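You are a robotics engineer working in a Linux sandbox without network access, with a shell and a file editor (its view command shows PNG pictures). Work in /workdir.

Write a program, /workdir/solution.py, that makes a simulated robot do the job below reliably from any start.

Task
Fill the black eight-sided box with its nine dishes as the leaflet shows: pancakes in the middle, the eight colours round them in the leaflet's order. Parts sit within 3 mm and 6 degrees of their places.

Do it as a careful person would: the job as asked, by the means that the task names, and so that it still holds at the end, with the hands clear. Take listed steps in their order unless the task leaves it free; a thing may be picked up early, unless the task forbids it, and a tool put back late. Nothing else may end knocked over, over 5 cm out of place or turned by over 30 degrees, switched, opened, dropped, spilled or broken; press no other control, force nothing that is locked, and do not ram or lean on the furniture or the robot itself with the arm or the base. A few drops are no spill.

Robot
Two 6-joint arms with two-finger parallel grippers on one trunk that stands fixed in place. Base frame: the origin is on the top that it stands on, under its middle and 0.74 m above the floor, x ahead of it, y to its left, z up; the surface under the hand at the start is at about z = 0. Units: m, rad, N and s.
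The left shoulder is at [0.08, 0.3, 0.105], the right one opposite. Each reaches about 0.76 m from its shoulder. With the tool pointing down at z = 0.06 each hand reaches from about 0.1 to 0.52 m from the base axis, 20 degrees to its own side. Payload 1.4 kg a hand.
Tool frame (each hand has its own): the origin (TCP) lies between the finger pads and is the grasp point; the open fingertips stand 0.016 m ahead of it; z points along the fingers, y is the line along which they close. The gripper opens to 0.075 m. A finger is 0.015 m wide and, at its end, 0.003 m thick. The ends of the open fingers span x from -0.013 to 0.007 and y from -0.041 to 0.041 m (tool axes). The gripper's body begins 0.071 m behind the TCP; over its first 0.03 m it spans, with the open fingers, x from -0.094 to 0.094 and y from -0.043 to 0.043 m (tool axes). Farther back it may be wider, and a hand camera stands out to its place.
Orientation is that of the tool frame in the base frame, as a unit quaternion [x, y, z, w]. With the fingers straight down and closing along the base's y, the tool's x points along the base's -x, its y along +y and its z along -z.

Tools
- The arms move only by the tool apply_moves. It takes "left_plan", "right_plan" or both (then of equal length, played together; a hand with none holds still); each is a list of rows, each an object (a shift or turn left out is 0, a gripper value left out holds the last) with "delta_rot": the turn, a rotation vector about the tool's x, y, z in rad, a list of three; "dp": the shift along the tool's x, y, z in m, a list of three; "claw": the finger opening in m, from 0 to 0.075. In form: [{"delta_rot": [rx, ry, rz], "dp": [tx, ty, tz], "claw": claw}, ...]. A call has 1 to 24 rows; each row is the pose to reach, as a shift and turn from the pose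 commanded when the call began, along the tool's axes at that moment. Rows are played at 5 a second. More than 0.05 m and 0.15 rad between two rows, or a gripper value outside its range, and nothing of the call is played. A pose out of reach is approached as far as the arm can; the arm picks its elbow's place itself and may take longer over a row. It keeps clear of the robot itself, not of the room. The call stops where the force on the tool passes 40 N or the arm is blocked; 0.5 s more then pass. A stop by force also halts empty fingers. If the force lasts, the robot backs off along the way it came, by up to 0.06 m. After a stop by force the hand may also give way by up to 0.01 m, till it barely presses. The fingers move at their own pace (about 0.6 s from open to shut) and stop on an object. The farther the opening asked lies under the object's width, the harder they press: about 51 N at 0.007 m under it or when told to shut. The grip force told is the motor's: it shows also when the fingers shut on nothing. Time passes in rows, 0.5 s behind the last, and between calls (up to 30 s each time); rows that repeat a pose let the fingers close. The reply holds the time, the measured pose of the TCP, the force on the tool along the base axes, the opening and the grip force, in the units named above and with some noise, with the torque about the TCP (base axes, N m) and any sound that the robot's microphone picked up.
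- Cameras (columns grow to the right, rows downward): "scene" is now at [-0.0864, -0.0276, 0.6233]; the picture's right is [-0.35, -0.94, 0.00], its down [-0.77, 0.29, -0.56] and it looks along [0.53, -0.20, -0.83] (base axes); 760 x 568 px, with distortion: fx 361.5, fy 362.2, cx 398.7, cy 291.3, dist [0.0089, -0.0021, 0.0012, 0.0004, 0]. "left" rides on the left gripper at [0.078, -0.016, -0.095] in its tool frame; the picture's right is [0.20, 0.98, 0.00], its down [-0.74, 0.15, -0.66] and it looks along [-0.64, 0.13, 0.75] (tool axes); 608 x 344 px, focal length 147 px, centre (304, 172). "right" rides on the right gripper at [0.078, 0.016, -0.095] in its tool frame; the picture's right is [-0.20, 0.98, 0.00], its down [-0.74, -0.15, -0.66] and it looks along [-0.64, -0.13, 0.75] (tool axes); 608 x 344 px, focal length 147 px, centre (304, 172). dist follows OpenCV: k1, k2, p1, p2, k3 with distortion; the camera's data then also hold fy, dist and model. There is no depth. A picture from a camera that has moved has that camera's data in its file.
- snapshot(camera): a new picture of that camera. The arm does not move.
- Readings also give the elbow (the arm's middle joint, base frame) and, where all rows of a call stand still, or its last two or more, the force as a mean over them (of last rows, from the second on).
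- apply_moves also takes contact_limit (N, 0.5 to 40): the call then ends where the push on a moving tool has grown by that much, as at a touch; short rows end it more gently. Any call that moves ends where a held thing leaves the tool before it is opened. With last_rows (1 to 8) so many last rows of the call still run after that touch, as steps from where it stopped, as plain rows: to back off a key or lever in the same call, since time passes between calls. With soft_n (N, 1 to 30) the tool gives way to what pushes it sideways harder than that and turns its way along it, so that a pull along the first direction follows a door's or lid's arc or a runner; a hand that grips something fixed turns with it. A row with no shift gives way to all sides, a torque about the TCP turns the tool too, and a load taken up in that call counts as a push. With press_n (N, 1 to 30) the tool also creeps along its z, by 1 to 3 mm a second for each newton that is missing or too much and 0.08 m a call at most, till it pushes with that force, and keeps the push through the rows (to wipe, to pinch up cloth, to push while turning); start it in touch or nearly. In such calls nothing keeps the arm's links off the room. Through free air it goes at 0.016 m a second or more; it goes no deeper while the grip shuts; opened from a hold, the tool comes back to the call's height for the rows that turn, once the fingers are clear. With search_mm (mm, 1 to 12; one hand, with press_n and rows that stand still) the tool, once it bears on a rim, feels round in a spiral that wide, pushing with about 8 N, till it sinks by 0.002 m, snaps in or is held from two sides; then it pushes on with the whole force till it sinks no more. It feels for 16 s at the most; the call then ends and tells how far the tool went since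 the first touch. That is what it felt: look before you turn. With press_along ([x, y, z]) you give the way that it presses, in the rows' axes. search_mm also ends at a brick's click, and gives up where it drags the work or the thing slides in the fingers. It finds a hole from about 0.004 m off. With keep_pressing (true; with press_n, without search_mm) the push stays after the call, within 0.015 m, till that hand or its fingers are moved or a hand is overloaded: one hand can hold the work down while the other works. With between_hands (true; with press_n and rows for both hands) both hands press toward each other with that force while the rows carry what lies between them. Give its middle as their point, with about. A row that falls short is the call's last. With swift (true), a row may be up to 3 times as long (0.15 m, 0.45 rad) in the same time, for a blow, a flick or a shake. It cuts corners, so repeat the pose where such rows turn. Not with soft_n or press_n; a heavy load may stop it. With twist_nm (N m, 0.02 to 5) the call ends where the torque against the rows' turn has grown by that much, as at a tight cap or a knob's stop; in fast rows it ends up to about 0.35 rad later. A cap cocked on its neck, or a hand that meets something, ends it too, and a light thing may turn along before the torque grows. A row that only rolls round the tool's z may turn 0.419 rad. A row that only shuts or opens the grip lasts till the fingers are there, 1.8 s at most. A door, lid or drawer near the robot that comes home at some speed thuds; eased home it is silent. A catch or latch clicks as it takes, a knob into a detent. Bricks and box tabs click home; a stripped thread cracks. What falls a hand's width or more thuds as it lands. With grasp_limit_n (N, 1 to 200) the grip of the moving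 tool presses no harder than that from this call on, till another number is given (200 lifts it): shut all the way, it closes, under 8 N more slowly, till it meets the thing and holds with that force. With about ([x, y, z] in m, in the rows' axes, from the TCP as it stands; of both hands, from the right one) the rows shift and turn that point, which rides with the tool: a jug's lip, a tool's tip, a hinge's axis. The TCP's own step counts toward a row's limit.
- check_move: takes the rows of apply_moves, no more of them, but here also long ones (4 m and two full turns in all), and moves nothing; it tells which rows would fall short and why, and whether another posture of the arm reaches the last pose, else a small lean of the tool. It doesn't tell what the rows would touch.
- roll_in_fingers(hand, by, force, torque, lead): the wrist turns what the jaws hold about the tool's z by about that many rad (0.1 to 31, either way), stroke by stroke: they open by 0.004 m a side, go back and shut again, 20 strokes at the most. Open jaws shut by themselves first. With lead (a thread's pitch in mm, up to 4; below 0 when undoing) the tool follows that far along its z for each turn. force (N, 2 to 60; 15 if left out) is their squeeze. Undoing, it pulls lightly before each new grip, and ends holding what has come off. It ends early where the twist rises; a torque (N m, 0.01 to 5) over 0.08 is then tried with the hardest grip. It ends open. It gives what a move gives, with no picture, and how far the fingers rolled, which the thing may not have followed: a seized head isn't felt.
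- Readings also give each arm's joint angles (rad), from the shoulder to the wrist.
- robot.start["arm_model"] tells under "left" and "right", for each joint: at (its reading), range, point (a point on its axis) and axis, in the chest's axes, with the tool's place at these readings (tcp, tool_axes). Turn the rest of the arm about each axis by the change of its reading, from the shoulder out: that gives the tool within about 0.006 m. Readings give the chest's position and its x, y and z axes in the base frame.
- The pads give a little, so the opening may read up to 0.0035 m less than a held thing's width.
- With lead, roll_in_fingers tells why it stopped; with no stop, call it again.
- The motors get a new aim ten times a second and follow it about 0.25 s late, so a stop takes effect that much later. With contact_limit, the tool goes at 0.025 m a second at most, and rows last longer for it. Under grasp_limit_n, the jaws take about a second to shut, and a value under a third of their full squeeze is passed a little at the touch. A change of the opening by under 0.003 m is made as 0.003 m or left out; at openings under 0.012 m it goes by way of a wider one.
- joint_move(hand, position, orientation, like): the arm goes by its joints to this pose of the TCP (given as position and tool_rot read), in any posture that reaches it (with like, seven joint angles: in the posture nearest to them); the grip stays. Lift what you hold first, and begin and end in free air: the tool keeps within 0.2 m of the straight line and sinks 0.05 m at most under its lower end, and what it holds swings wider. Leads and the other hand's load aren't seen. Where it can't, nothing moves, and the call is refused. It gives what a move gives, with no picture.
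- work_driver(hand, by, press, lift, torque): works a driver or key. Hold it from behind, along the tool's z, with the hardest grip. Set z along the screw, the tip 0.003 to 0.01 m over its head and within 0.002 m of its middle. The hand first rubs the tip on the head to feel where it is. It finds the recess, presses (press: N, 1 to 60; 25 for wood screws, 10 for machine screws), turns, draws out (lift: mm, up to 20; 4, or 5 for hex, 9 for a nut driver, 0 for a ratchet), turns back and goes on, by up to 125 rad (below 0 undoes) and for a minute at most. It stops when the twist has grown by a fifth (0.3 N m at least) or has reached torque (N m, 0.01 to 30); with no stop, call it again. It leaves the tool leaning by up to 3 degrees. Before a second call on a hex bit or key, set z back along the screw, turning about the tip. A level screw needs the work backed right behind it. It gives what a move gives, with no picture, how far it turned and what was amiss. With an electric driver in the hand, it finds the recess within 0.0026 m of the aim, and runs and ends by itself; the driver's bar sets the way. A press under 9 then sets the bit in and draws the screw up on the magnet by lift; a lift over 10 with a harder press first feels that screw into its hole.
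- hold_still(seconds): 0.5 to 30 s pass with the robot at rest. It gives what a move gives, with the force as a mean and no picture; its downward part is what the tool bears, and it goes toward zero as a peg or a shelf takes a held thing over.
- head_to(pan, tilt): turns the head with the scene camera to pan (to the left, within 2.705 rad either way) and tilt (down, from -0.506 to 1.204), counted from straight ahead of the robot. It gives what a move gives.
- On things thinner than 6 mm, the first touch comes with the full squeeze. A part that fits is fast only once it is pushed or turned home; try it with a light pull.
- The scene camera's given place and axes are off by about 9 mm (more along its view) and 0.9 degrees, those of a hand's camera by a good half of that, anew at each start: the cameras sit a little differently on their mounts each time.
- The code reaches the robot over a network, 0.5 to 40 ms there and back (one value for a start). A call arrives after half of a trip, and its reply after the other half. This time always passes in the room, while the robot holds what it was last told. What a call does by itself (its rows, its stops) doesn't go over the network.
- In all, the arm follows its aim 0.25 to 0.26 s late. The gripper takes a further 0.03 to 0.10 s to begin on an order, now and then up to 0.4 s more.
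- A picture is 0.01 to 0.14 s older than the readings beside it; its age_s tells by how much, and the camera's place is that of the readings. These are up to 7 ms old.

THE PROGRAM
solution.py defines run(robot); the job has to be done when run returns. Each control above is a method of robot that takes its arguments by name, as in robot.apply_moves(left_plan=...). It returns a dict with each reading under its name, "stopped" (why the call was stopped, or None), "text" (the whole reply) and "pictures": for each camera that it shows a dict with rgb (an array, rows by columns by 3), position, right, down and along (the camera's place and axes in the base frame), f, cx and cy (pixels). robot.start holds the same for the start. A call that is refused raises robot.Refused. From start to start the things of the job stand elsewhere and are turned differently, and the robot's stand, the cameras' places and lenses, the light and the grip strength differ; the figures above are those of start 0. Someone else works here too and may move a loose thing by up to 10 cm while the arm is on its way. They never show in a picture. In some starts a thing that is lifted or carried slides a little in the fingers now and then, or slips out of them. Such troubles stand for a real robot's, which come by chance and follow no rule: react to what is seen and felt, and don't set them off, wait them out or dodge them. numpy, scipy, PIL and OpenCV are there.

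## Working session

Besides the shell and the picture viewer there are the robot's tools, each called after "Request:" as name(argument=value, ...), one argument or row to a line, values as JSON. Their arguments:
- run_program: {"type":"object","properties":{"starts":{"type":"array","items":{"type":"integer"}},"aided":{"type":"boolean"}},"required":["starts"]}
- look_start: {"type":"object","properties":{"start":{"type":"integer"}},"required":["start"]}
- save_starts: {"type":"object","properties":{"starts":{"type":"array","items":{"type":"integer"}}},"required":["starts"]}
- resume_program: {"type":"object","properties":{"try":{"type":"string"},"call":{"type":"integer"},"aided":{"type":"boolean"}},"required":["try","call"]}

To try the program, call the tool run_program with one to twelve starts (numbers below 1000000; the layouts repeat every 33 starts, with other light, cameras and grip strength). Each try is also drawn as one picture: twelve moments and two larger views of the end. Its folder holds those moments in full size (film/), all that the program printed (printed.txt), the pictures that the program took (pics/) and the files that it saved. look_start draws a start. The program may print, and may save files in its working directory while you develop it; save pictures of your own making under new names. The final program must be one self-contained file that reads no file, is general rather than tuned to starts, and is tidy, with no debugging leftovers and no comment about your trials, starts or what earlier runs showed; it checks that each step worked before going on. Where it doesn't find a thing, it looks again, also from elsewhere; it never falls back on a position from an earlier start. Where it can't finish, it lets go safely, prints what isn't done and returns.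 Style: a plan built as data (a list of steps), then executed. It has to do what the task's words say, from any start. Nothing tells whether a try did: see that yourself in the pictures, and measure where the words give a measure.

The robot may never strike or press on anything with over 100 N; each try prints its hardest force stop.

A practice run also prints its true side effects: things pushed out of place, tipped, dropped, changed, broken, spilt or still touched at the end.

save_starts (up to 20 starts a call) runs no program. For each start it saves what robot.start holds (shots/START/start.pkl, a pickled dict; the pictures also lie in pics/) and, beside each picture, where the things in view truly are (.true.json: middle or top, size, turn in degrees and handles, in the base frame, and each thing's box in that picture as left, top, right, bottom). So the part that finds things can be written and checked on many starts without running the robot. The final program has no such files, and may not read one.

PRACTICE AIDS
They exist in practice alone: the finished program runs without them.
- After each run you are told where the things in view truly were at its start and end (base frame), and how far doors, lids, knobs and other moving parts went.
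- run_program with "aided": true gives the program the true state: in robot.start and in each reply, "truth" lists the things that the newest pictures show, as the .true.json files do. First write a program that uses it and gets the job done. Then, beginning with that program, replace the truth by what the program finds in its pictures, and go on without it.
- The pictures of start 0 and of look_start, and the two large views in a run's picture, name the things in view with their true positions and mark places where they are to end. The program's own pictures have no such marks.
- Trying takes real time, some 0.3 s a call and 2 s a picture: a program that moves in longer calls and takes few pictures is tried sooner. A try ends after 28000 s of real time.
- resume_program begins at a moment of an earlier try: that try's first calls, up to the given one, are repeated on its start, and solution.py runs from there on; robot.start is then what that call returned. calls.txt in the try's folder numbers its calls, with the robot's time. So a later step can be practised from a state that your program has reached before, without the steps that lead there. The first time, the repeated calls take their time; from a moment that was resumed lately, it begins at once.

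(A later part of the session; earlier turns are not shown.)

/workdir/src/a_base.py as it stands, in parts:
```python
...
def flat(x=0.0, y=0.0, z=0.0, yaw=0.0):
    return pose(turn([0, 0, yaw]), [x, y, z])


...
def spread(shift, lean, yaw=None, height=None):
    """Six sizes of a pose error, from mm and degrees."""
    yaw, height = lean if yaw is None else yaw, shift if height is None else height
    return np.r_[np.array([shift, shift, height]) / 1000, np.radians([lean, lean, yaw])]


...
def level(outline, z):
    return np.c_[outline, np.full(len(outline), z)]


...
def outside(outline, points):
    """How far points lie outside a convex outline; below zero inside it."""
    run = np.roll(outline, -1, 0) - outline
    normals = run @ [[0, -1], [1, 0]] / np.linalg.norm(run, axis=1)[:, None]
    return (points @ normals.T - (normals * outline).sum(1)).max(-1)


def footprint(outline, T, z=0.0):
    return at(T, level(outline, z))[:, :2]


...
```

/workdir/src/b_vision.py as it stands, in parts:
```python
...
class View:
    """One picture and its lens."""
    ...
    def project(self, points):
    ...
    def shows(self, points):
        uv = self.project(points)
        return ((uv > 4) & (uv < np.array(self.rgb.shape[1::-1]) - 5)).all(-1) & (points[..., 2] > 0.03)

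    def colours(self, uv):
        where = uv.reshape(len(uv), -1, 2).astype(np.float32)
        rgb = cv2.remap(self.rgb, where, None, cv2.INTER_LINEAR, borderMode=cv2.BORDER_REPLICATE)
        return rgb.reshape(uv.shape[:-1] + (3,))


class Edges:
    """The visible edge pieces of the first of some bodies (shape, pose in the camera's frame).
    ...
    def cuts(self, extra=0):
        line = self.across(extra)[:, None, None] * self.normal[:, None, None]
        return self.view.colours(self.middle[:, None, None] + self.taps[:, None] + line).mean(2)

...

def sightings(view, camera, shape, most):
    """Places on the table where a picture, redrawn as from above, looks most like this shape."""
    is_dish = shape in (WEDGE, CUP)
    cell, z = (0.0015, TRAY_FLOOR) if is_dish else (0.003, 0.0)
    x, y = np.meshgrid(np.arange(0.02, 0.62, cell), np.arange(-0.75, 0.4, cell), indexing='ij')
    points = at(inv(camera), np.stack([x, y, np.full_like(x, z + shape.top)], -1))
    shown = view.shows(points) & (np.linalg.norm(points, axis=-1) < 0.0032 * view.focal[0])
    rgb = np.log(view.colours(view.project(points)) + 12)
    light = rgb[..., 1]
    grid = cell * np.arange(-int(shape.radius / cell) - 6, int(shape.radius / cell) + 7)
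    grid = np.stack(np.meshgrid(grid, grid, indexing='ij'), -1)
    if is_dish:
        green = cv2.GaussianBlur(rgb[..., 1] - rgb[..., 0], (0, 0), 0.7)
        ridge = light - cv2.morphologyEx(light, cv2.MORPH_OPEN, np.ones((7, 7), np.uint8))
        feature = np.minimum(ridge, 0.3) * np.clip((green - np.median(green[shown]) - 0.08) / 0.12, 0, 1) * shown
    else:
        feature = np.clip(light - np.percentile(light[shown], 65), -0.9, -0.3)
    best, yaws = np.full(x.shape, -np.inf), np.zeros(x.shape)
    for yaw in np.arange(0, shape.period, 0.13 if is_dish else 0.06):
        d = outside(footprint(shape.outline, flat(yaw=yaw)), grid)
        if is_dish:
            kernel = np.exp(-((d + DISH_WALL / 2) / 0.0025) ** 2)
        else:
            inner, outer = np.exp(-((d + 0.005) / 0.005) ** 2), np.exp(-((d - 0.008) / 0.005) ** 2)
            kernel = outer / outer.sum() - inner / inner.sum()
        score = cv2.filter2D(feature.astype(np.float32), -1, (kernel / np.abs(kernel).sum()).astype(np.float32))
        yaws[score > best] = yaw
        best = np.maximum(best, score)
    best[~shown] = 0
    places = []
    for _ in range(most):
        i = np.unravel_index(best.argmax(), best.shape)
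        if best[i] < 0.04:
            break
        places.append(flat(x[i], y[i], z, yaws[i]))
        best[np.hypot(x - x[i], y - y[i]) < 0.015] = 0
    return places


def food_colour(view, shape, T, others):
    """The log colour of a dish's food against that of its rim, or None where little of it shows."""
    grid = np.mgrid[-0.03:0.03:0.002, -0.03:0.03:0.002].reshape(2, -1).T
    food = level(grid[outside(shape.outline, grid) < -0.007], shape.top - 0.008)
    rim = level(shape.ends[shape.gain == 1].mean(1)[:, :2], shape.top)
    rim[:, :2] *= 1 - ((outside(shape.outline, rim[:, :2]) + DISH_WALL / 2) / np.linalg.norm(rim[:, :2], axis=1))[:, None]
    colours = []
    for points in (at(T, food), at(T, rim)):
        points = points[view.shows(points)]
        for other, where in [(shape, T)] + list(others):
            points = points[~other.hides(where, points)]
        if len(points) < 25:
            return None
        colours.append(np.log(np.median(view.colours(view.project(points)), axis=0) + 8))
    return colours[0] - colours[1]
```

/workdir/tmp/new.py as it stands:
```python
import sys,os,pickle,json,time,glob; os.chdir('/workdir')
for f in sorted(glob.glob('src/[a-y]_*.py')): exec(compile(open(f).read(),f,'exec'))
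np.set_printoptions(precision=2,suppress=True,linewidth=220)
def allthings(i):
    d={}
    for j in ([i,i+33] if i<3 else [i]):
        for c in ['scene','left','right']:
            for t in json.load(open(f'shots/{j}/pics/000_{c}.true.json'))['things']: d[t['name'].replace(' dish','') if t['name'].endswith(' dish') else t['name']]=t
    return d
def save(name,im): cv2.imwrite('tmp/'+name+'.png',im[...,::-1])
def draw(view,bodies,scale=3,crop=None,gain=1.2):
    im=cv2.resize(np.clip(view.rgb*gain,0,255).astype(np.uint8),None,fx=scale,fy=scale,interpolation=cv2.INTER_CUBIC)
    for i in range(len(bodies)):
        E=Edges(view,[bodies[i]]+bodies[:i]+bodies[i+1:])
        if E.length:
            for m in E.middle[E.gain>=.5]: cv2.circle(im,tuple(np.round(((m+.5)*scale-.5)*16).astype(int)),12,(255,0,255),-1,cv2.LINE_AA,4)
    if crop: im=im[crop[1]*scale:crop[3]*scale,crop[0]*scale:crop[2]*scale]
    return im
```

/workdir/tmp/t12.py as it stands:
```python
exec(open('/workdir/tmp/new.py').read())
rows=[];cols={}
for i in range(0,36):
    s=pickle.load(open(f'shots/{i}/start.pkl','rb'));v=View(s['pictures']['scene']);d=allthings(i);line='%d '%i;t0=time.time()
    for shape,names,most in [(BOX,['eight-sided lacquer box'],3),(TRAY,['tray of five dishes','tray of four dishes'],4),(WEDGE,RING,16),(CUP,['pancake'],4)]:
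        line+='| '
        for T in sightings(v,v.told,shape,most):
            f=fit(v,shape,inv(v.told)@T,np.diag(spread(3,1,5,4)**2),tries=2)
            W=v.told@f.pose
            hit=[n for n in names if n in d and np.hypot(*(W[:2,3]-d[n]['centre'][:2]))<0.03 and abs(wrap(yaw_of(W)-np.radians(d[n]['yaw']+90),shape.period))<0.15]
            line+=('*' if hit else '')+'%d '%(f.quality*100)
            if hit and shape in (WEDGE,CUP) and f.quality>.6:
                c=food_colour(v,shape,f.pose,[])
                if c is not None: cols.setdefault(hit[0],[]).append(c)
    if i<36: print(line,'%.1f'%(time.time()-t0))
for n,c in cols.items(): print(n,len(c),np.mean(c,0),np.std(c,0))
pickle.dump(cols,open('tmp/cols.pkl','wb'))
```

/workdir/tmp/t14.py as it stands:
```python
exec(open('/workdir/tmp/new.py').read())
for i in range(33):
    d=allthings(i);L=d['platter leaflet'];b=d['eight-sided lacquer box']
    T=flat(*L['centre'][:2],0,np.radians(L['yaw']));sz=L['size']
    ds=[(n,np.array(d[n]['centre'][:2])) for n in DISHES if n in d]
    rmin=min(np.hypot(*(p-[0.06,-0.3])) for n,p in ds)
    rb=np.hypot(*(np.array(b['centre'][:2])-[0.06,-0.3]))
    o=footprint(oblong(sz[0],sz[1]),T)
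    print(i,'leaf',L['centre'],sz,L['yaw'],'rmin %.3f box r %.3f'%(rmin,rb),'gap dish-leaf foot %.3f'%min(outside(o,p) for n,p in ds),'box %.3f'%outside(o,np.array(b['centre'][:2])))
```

```bash
cd /workdir; python3 - <<'EOF'
import re
s=open('src/b_vision.py').read()
a=s.index('def sightings');b=s.index('def food_colour')
s=s[:a]+'''def sightings(view, camera, shape, most):
    """Places on the table where a picture, redrawn as from above, has edges like this shape's rim."""
    is_dish = shape in (WEDGE, CUP)
    cell, z = (0.002, TRAY_FLOOR) if is_dish else (0.004, 0.0)
    x, y = np.meshgrid(np.arange(0.02, 0.62, cell), np.arange(-0.78, 0.4, cell), indexing='ij')
    points = at(inv(camera), np.stack([x, y, np.full_like(x, z + shape.top)], -1))
    shown = view.shows(points) & (np.linalg.norm(points, axis=-1) < 0.0032 * view.focal[0])
    gx, gy = np.gradient(np.log(view.colours(view.project(points)) + 12), axis=(0, 1))
    moments = np.dstack([(m.sum(-1) * shown) for m in (gx * gx - gy * gy, 2 * gx * gy, gx * gx + gy * gy)])
    straight, diagonal, power = cv2.split(cv2.GaussianBlur(moments, (0, 0), 0.6))
    features = [m / (power + (0.005 if is_dish else 0.1)) for m in (straight, diagonal)]
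    size = int(shape.radius / cell) + 4
    grid = cell * np.moveaxis(np.mgrid[-size:size + 1, -size:size + 1], 0, -1)
    best, yaws = np.zeros(x.shape), np.zeros(x.shape)
    for yaw in np.arange(0, shape.period, 0.13 if is_dish else 0.05):
        distance = outside(footprint(shape.outline, flat(yaw=yaw)), grid) / cell
        nx, ny = np.gradient(distance)
        band = np.exp(-((distance + 0.8 * is_dish) / 1.5) ** 2)
        kernels = band * (nx * nx - ny * ny), band * 2 * nx * ny
        score = sum(cv2.filter2D(f, -1, k / band.sum()) for f, k in zip(features, kernels))
        yaws[score > best] = yaw
        best = np.maximum(best, score)
    places = []
    while len(places) < most and best.max() > 0.12:
        i = np.unravel_index(best.argmax(), best.shape)
        places.append(flat(x[i], y[i], z, yaws[i]))
        best[np.hypot(x - x[i], y - y[i]) < 0.3 * shape.radius] = 0
    return places


'''+s[b:]
open('src/b_vision.py','w').write(s)
EOF
sed -i "s/d=allthings(i);L=d\['platter leaflet'\];/d=allthings(i)\n    if 'platter leaflet' not in d: continue\n    L=d['platter leaflet'];/" tmp/t14.py
export OMP_NUM_THREADS=1; python3 tmp/t14.py; python3 tmp/t12.py
```

```text
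0 leaf [0.538, -0.199, 0.133] [0.42, 0.193, 0.265] -90.0 rmin 0.192 box r 0.256 gap dish-leaf foot 0.097 box 0.146
1 leaf [0.582, -0.169, 0.133] [0.42, 0.193, 0.265] -91.0 rmin 0.229 box r 0.269 gap dish-leaf foot 0.072 box 0.190
2 leaf [0.587, -0.234, 0.133] [0.42, 0.193, 0.265] -93.0 rmin 0.206 box r 0.269 gap dish-leaf foot 0.075 box 0.198
4 leaf [0.535, -0.226, 0.133] [0.42, 0.193, 0.265] -93.0 rmin 0.253 box r 0.206 gap dish-leaf foot 0.090 box 0.193
5 leaf [0.525, -0.218, 0.133] [0.42, 0.193, 0.265] -89.0 rmin 0.167 box r 0.215 gap dish-leaf foot 0.085 box 0.182
6 leaf [0.588, -0.096, 0.133] [0.42, 0.193, 0.265] -87.0 rmin 0.163 box r 0.268 gap dish-leaf foot 0.068 box 0.199
7 leaf [0.598, -0.286, 0.133] [0.42, 0.193, 0.265] -90.0 rmin 0.274 box r 0.311 gap dish-leaf foot 0.078 box 0.146
8 leaf [0.592, -0.201, 0.133] [0.42, 0.193, 0.265] -90.0 rmin 0.194 box r 0.270 gap dish-leaf foot 0.065 box 0.200
9 leaf [0.592, -0.153, 0.133] [0.42, 0.193, 0.265] -91.0 rmin 0.218 box r 0.269 gap dish-leaf foot 0.081 box 0.200
10 leaf [0.583, -0.185, 0.133] [0.42, 0.193, 0.265] -92.0 rmin 0.208 box r 0.260 gap dish-leaf foot 0.088 box 0.199
11 leaf [0.546, -0.227, 0.133] [0.42, 0.193, 0.265] -87.0 rmin 0.167 box r 0.192 gap dish-leaf foot 0.076 box 0.212
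12 leaf [0.536, -0.225, 0.133] [0.42, 0.193, 0.265] -89.0 rmin 0.260 box r 0.228 gap dish-leaf foot 0.108 box 0.175
13 leaf [0.597, -0.156, 0.133] [0.42, 0.193, 0.265] -93.0 rmin 0.251 box r 0.259 gap dish-leaf foot 0.086 box 0.209
14 leaf [0.602, -0.269, 0.133] [0.42, 0.193, 0.265] -91.0 rmin 0.264 box r 0.248 gap dish-leaf foot 0.087 box 0.212
15 leaf [0.6, -0.235, 0.133] [0.42, 0.193, 0.265] -89.0 rmin 0.248 box r 0.269 gap dish-leaf foot 0.099 box 0.207
16 leaf [0.552, -0.153, 0.133] [0.42, 0.193, 0.265] -89.0 rmin 0.199 box r 0.197 gap dish-leaf foot 0.096 box 0.211
17 leaf [0.549, -0.216, 0.133] [0.42, 0.193, 0.265] -92.0 rmin 0.229 box r 0.244 gap dish-leaf foot 0.111 box 0.173
18 leaf [0.588, -0.195, 0.133] [0.42, 0.193, 0.265] -93.0 rmin 0.185 box r 0.258 gap dish-leaf foot 0.088 box 0.209
19 leaf [0.54, -0.314, 0.133] [0.42, 0.193, 0.265] -93.0 rmin 0.153 box r 0.199 gap dish-leaf foot 0.106 box 0.200
20 leaf [0.584, -0.151, 0.133] [0.42, 0.193, 0.265] -88.0 rmin 0.210 box r 0.269 gap dish-leaf foot 0.073 box 0.193
21 leaf [0.593, -0.155, 0.133] [0.42, 0.193, 0.265] -89.0 rmin 0.152 box r 0.332 gap dish-leaf foot 0.089 box 0.152
22 leaf [0.601, -0.15, 0.133] [0.42, 0.193, 0.265] -91.0 rmin 0.177 box r 0.268 gap dish-leaf foot 0.111 box 0.210
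23 leaf [0.604, -0.23, 0.133] [0.42, 0.193, 0.265] -90.0 rmin 0.223 box r 0.241 gap dish-leaf foot 0.112 box 0.218
24 leaf [0.552, -0.251, 0.133] [0.42, 0.193, 0.265] -90.0 rmin 0.156 box r 0.202 gap dish-leaf foot 0.112 box 0.211
25 leaf [0.602, -0.254, 0.133] [0.42, 0.193, 0.265] -90.0 rmin 0.193 box r 0.269 gap dish-leaf foot 0.094 box 0.216
26 leaf [0.587, -0.248, 0.133] [0.42, 0.193, 0.265] -88.0 rmin 0.213 box r 0.248 gap dish-leaf foot 0.081 box 0.194
27 leaf [0.604, -0.155, 0.133] [0.42, 0.193, 0.265] -89.0 rmin 0.212 box r 0.269 gap dish-leaf foot 0.087 box 0.213
28 leaf [0.606, -0.227, 0.133] [0.42, 0.193, 0.265] -91.0 rmin 0.177 box r 0.287 gap dish-leaf foot 0.092 box 0.190
29 leaf [0.593, -0.231, 0.133] [0.42, 0.193, 0.265] -89.0 rmin 0.199 box r 0.248 gap dish-leaf foot 0.084 box 0.205
30 leaf [0.596, -0.213, 0.133] [0.42, 0.193, 0.265] -91.0 rmin 0.221 box r 0.269 gap dish-leaf foot 0.109 box 0.205
32 leaf [0.591, -0.142, 0.133] [0.42, 0.193, 0.265] -89.0 rmin 0.213 box r 0.318 gap dish-leaf foot 0.089 box 0.141
0 | *83 *45 41 | *71 *36 44 59 | *100 *100 *90 *96 *75 *70 *91 39 *73 32 37 43 31 32 30 37 | *80 56 30 33  4.0
1 | *75 *60 28 | *78 64 51 *40 | *56 *97 *60 *78 *42 39 *76 42 *76 *76 39 52 42 31 53 *91 | *39 *54 37 39  4.0
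2 | *92 *44 32 | *70 64 *60 62 | *98 *100 *99 *82 *97 *39 45 39 67 40 36 36 40 45 68 27 | *88 42 36 37  4.2
3 | *90 *28 39 | *68 *70 38 44 | *93 *99 *99 *97 *62 *82 *91 48 40 33 37 46 37 40 43 64 | *82 22 52 33  3.9
4 | *98 58 29 | *90 *47 57 54 | *100 *100 *99 *89 *98 45 38 33 72 41 63 42 71 27 42 *90 | *84 *89 69 46  3.7
5 | *91 *66 33 | *76 *67 59 58 | *98 *95 *100 *83 *74 55 47 37 37 50 *99 28 21 27 62 40 | *82 *83 50 33  3.9
6 | *82 *62 33 | *77 *63 68 56 | *100 *97 *100 *97 *97 *85 *76 *83 34 44 42 *97 *97 35 36 51 | *74 53 52 36  3.7
7 | *68 *88 29 | *51 58 48 53 | *58 *100 *61 *79 *97 38 *76 *64 *64 37 71 49 32 37 69 48 | *78 43 29 32  3.6
8 | *95 *42 22 | *72 60 *63 61 | *100 *100 *100 *99 *78 *58 56 44 43 70 32 32 70 43 40 39 | *82 35 42 34  3.5
9 | *83 42 36 | *71 36 50 55 | *97 *98 *96 *85 *78 *58 36 49 41 32 *98 45 36 40 25 39 | *80 29 *77 44  3.7
10 | *97 28 55 | *67 73 *58 47 | *98 *74 *99 *62 *93 38 31 70 55 *70 39 24 29 25 59 59 | *62 50 34 45  3.5
11 | *91 30 39 | *95 *62 53 30 | *98 *97 *100 *92 *80 *55 35 47 44 41 43 51 31 *99 72 67 | *89 45 41 *86  3.3
12 | *90 42 *36 | *92 *53 58 45 | *62 *96 *97 *82 *93 *73 36 41 51 33 32 15 29 33 36 68 | *76 31 47 *70  3.3
13 | *93 *62 38 | *88 51 *57 67 | *98 *97 *77 *71 *95 *64 70 43 *98 47 68 40 44 55 43 33 | *86 30 35 *87  3.4
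14 | *89 37 41 | *84 34 55 74 | *98 *96 *96 *71 *90 *79 51 *88 70 *67 47 48 56 72 43 39 | *83 49 32 47  3.4
15 | *96 *42 32 | *92 68 72 *57 | *98 *97 *97 *95 *74 *83 31 44 52 26 *98 51 66 52 34 41 | *86 33 35 53  3.4
16 | *94 *65 29 | *85 *44 58 43 | *98 *99 *100 *68 *83 *57 49 31 36 *100 34 43 36 22 37 32 | *90 *91 25 37  3.6
17 | *98 61 32 | *80 *61 67 56 | *100 *71 *92 *98 *79 46 53 60 48 73 50 71 *76 36 39 *100 | *80 *74 51 41  3.7
18 | *95 *33 32 | *57 *64 65 35 | *93 *71 *96 *79 *54 46 36 41 62 *13 31 69 40 32 45 49 | *81 29 17 45  3.6
19 | *91 *54 *69 | *73 72 59 43 | *98 *95 *98 *88 *64 *71 53 52 68 42 *73 65 52 73 21 *95 | *88 53 30 *87  3.6
20 | *94 34 33 | *94 68 32 63 | *98 *99 *98 *88 92 95 70 44 66 46 *100 51 73 49 39 37 | *83 37 *85 37  3.8
21 | *83 *45 36 | *67 57 *52 37 | *92 *100 *43 *90 *90 *84 *87 45 39 70 *79 36 49 57 34 72 | *76 30 40 30  4.1
22 | *90 43 27 | *75 *66 70 60 | *98 *100 *90 *99 *74 69 43 41 *98 67 36 *77 *100 31 51 33 | *85 *67 38 53  3.8
23 | *99 *63 31 | *95 *62 64 53 | *98 *96 *94 *98 *86 *93 70 69 73 51 26 35 47 35 60 *26 | *75 *73 53 33  5.1
24 | *98 *58 42 | *94 *52 69 50 | *100 *99 *98 *98 *84 *80 47 38 60 40 40 *91 35 35 30 34 | *74 *58 38 50  3.8
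25 | *95 *47 24 | *48 *59 70 54 | *98 *93 *80 *69 *79 *85 *59 30 *95 62 56 34 43 *61 42 42 | *85 54 34 37  3.6
26 | *98 59 51 | *93 *65 47 54 | *95 *62 *100 *82 *86 47 68 68 64 58 35 25 24 51 *99 41 | *79 27 31 60  3.6
27 | *85 *64 24 | *85 71 55 60 | *95 *95 *98 *87 *70 *72 45 75 45 *96 52 72 *76 51 42 58 | *87 42 42 27  3.4
28 | *90 *39 29 | *95 *55 51 54 | *96 *97 *96 *92 *95 *84 *31 *60 62 51 33 67 45 38 52 *97 | *79 53 28 33  3.5
29 | *92 *43 42 | *70 69 *68 48 | *100 *100 *98 *97 *90 *94 44 37 37 33 35 42 52 70 41 44 | *84 34 *79 43  3.8
30 | *89 40 38 | *65 53 77 47 | *96 *99 *95 *82 *75 56 46 48 36 35 35 39 66 23 22 40 | *87 *83 32 46  3.8
31 | *96 *40 34 | *87 63 *54 40 | *98 *95 *100 *100 *85 *96 39 *74 46 46 51 36 42 *88 69 *100 | *83 49 37 40  3.5
32 | 70 37 45 | *67 55 68 38 | *98 *94 *98 *72 55 68 41 *71 38 35 73 66 58 76 64 *84 | *82 51 43 39  3.9
33 | *81 *34 34 | *79 *58 46 60 | *94 *97 *98 *97 *72 43 53 *74 50 36 44 *74 34 *99 54 36 | *86 50 48 42  3.8
34 | *94 *71 33 | *55 61 52 69 | *99 *97 *97 *44 *84 *78 54 35 36 53 69 35 54 37 28 *49 | *62 33 49 49  3.6
35 | *91 40 22 | *69 *45 65 51 | *97 *100 *96 *96 *80 *97 36 41 41 43 70 36 49 43 36 34 | *90 36 33 42  3.8
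black mushroom 37 [-1.16 -1.23 -1.19] [0.12 0.13 0.14]
egg yolk 55 [ 0.21  0.01 -1.3 ] [0.05 0.05 0.07]
cucumber 37 [-0.43 -0.23 -0.73] [0.08 0.07 0.09]
carrot 29 [ 0.09 -0.43 -0.99] [0.06 0.08 0.12]
radish 45 [0.29 0.23 0.27] [0.08 0.08 0.09]
red cabbage 17 [-0.64 -1.08 -0.47] [0.09 0.11 0.09]
red pepper 8 [-0.14 -1.21 -1.24] [0.06 0.09 0.1 ]
pancake 49 [ 0.04 -0.06 -0.17] [0.05 0.05 0.06]
beef 12 [-0.43 -0.78 -0.96] [0.16 0.23 0.26]
```

```bash
cd /workdir; cat > tmp/t15.py <<'EOF'
exec(open('/workdir/tmp/new.py').read())
ims=[]
for i in [20,32,1,7,19,23]:
    s=pickle.load(open(f'shots/{i}/start.pkl','rb'));v=View(s['pictures']['scene']);B=[]
    for shape,most in [(BOX,1),(TRAY,4),(WEDGE,16),(CUP,2)]:
        for T in sightings(v,v.told,shape,most):
            f=fit(v,shape,inv(v.told)@T,np.diag(spread(3,1,5,4)**2),tries=2)
            if f.quality>0.6: B.append((shape,f.pose))
    im=cv2.resize(np.clip(v.rgb,0,255).astype(np.uint8),None,fx=2,fy=2,interpolation=cv2.INTER_CUBIC)
    for sh,T in B:
        uv=v.project(at(T,level(sh.outline,sh.top)))
        cv2.polylines(im,[np.round((uv+.5)*2*16).astype(np.int32)],True,(255,0,255),1,cv2.LINE_AA,4)
    ims.append(im[330:930,330:1200])
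save('a',np.vstack([np.hstack(ims[k:k+2]) for k in (0,2,4)]))
EOF
export OMP_NUM_THREADS=1; python3 tmp/t15.py
```

```text
(no output)
```

View /workdir/tmp/a.png

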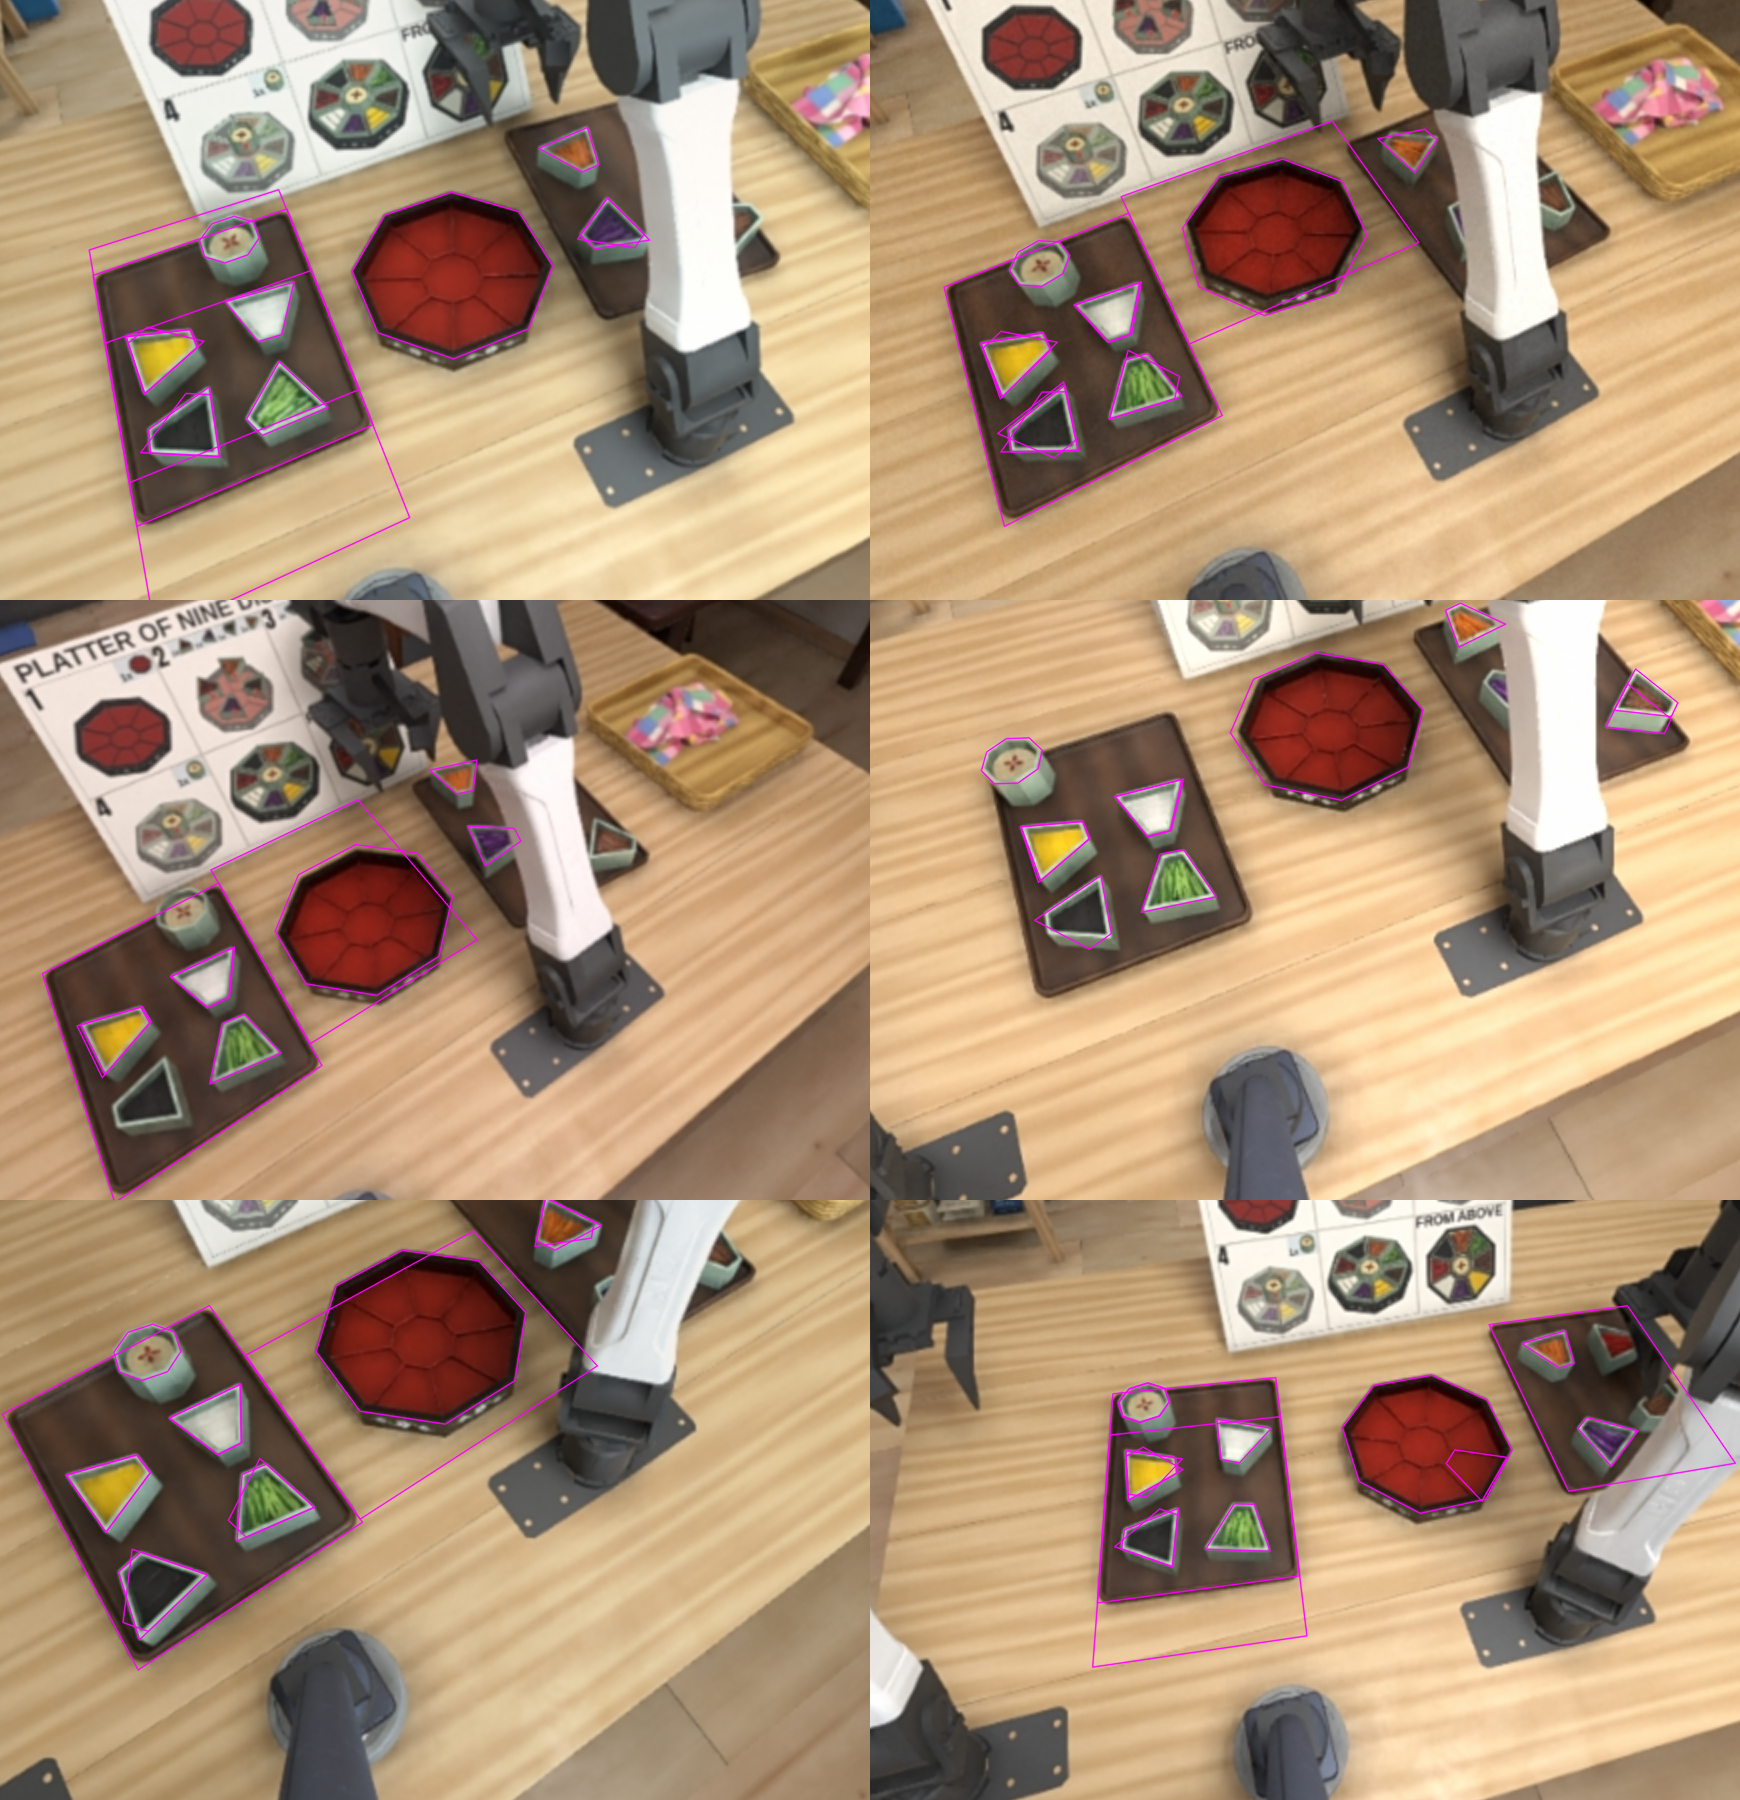

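```bash
cd /workdir; cat > tmp/t16.py <<'EOF'
exec(open('/workdir/tmp/new.py').read())
def blur_of(rgb):
    g=rgb.mean(-1)
    a,b=(np.hypot(*np.gradient(x)) for x in (g,cv2.GaussianBlur(g,(0,0),1.5)))
    m=(b>np.percentile(b,96))&(a>=cv2.dilate(a,np.ones((1,3))))|(b>np.percentile(b,96))&(a>=cv2.dilate(a,np.ones((3,1))))
    return np.percentile(a[m]/b[m],[25,50,75])
for i in list(range(0,12))+[18,20,25,34]:
    s=pickle.load(open(f'shots/{i}/start.pkl','rb'));v=View(s['pictures']['scene']);d=allthings(i)
    Edges.BLUR=1.15
    F=[fit(v,WEDGE,inv(v.told)@T,np.diag(spread(3,1,5,4)**2),tries=2) for T in sightings(v,v.told,WEDGE,4)]
    line=''
    for bl in (0.7,0.85,1.0,1.15,1.3,1.5,1.75):
        Edges.BLUR=bl;r=[];q=[]
        for f in F:
            f=fit(v,WEDGE,f.pose,np.diag(spread(1,1,2,4)**2))
            E=Edges(v,[(WEDGE,f.pose)]);y=E.cuts();y-=y.mean(1,keepdims=True);rest=y-E.steps@(E.heights@y)
            r.append((rest**2).sum()/(y**2).sum());q.append(f.quality)
        line+=' %.2f:%4.1f/%2d'%(bl,100*np.median(r),100*np.mean(q))
    print(i,blur_of(v.rgb),line,'| hands',[blur_of(View(s['pictures'][h]).rgb)[1].round(2) for h in('left','right')])
EOF
export OMP_NUM_THREADS=1; python3 tmp/t16.py
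```

```text
0 [2.02 2.23 2.51]  0.70: 2.1/100 0.85: 3.9/95 1.00: 4.8/94 1.15: 6.4/84 1.30: 7.8/64 1.50: 9.8/28 1.75:12.4/10 | hands [np.float64(1.7), np.float64(2.01)]
1 [1.77 1.93 2.12]  0.70: 2.8/87 0.85: 2.4/89 1.00: 2.7/75 1.15: 3.4/70 1.30: 4.5/60 1.50: 7.5/29 1.75: 8.9/19 | hands [np.float64(1.95), np.float64(2.07)]
2 [2.   2.22 2.51]  0.70: 1.7/86 0.85: 2.5/83 1.00: 4.0/83 1.15: 6.6/71 1.30: 9.2/56 1.50:12.6/26 1.75:15.7/10 | hands [np.float64(1.85), np.float64(1.8)]
3 [2.08 2.34 2.73]  0.70: 2.4/99 0.85: 3.3/99 1.00: 7.0/94 1.15: 8.5/79 1.30:10.8/54 1.50:13.4/29 1.75:19.6/ 7 | hands [np.float64(2.05), np.float64(1.93)]
4 [1.78 1.95 2.14]  0.70: 3.0/89 0.85: 2.5/88 1.00: 2.6/87 1.15: 3.5/86 1.30: 5.5/84 1.50: 9.5/56 1.75:14.6/12 | hands [np.float64(2.28), np.float64(2.14)]
5 [2.04 2.26 2.56]  0.70: 2.7/98 0.85: 3.7/97 1.00: 7.3/83 1.15: 8.7/71 1.30:10.5/57 1.50:13.6/28 1.75:16.4/ 6 | hands [np.float64(2.01), np.float64(2.02)]
6 [1.98 2.18 2.41]  0.70: 4.5/90 0.85: 5.1/88 1.00: 6.7/86 1.15: 8.5/81 1.30:10.6/72 1.50:13.6/40 1.75:16.7/11 | hands [np.float64(2.05), np.float64(1.58)]
7 [1.89 2.06 2.26]  0.70: 2.5/91 0.85: 2.4/89 1.00: 3.0/83 1.15: 4.5/71 1.30: 6.5/50 1.50: 8.6/20 1.75:10.7/12 | hands [np.float64(1.7), np.float64(1.96)]
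8 [1.87 2.04 2.23]  0.70: 1.7/99 0.85: 1.9/99 1.00: 3.2/99 1.15: 5.2/97 1.30: 7.4/86 1.50:10.6/40 1.75:15.2/ 9 | hands [np.float64(2.37), np.float64(1.85)]
9 [2.04 2.24 2.52]  0.70: 2.0/89 0.85: 2.7/88 1.00: 4.3/85 1.15: 7.2/65 1.30:11.5/47 1.50:12.0/10 1.75:15.6/ 4 | hands [np.float64(1.69), np.float64(1.68)]
10 [1.96 2.16 2.38]  0.70: 1.7/97 0.85: 2.2/93 1.00: 3.7/84 1.15: 5.9/71 1.30: 8.4/50 1.50:11.4/22 1.75:14.3/ 6 | hands [np.float64(1.74), np.float64(2.4)]
11 [2.03 2.25 2.54]  0.70: 1.9/99 0.85: 2.5/99 1.00: 3.9/97 1.15: 6.0/90 1.30:11.0/58 1.50:13.0/21 1.75:15.6/ 6 | hands [np.float64(2.15), np.float64(2.18)]
18 [1.99 2.21 2.46]  0.70: 3.0/97 0.85: 4.6/92 1.00: 6.8/89 1.15: 9.9/76 1.30:14.0/59 1.50:17.3/14 1.75:20.6/ 2 | hands [np.float64(1.73), np.float64(1.93)]
20 [1.79 1.93 2.1 ]  0.70: 1.3/97 0.85: 0.9/96 1.00: 1.1/96 1.15: 1.9/94 1.30: 3.3/85 1.50: 6.6/56 1.75: 8.7/17 | hands [np.float64(2.03), np.float64(1.75)]
25 [2.03 2.23 2.52]  0.70: 1.7/88 0.85: 2.9/84 1.00: 4.9/75 1.15: 6.8/63 1.30: 9.1/50 1.50:12.0/21 1.75:15.7/ 3 | hands [np.float64(1.8), np.float64(2.33)]
34 [1.96 2.18 2.49]  0.70: 2.8/90 0.85: 4.2/89 1.00: 6.8/85 1.15:10.9/74 1.30:14.5/61 1.50:17.7/30 1.75:21.3/ 5 | hands [np.float64(2.17), np.float64(2.41)]
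```

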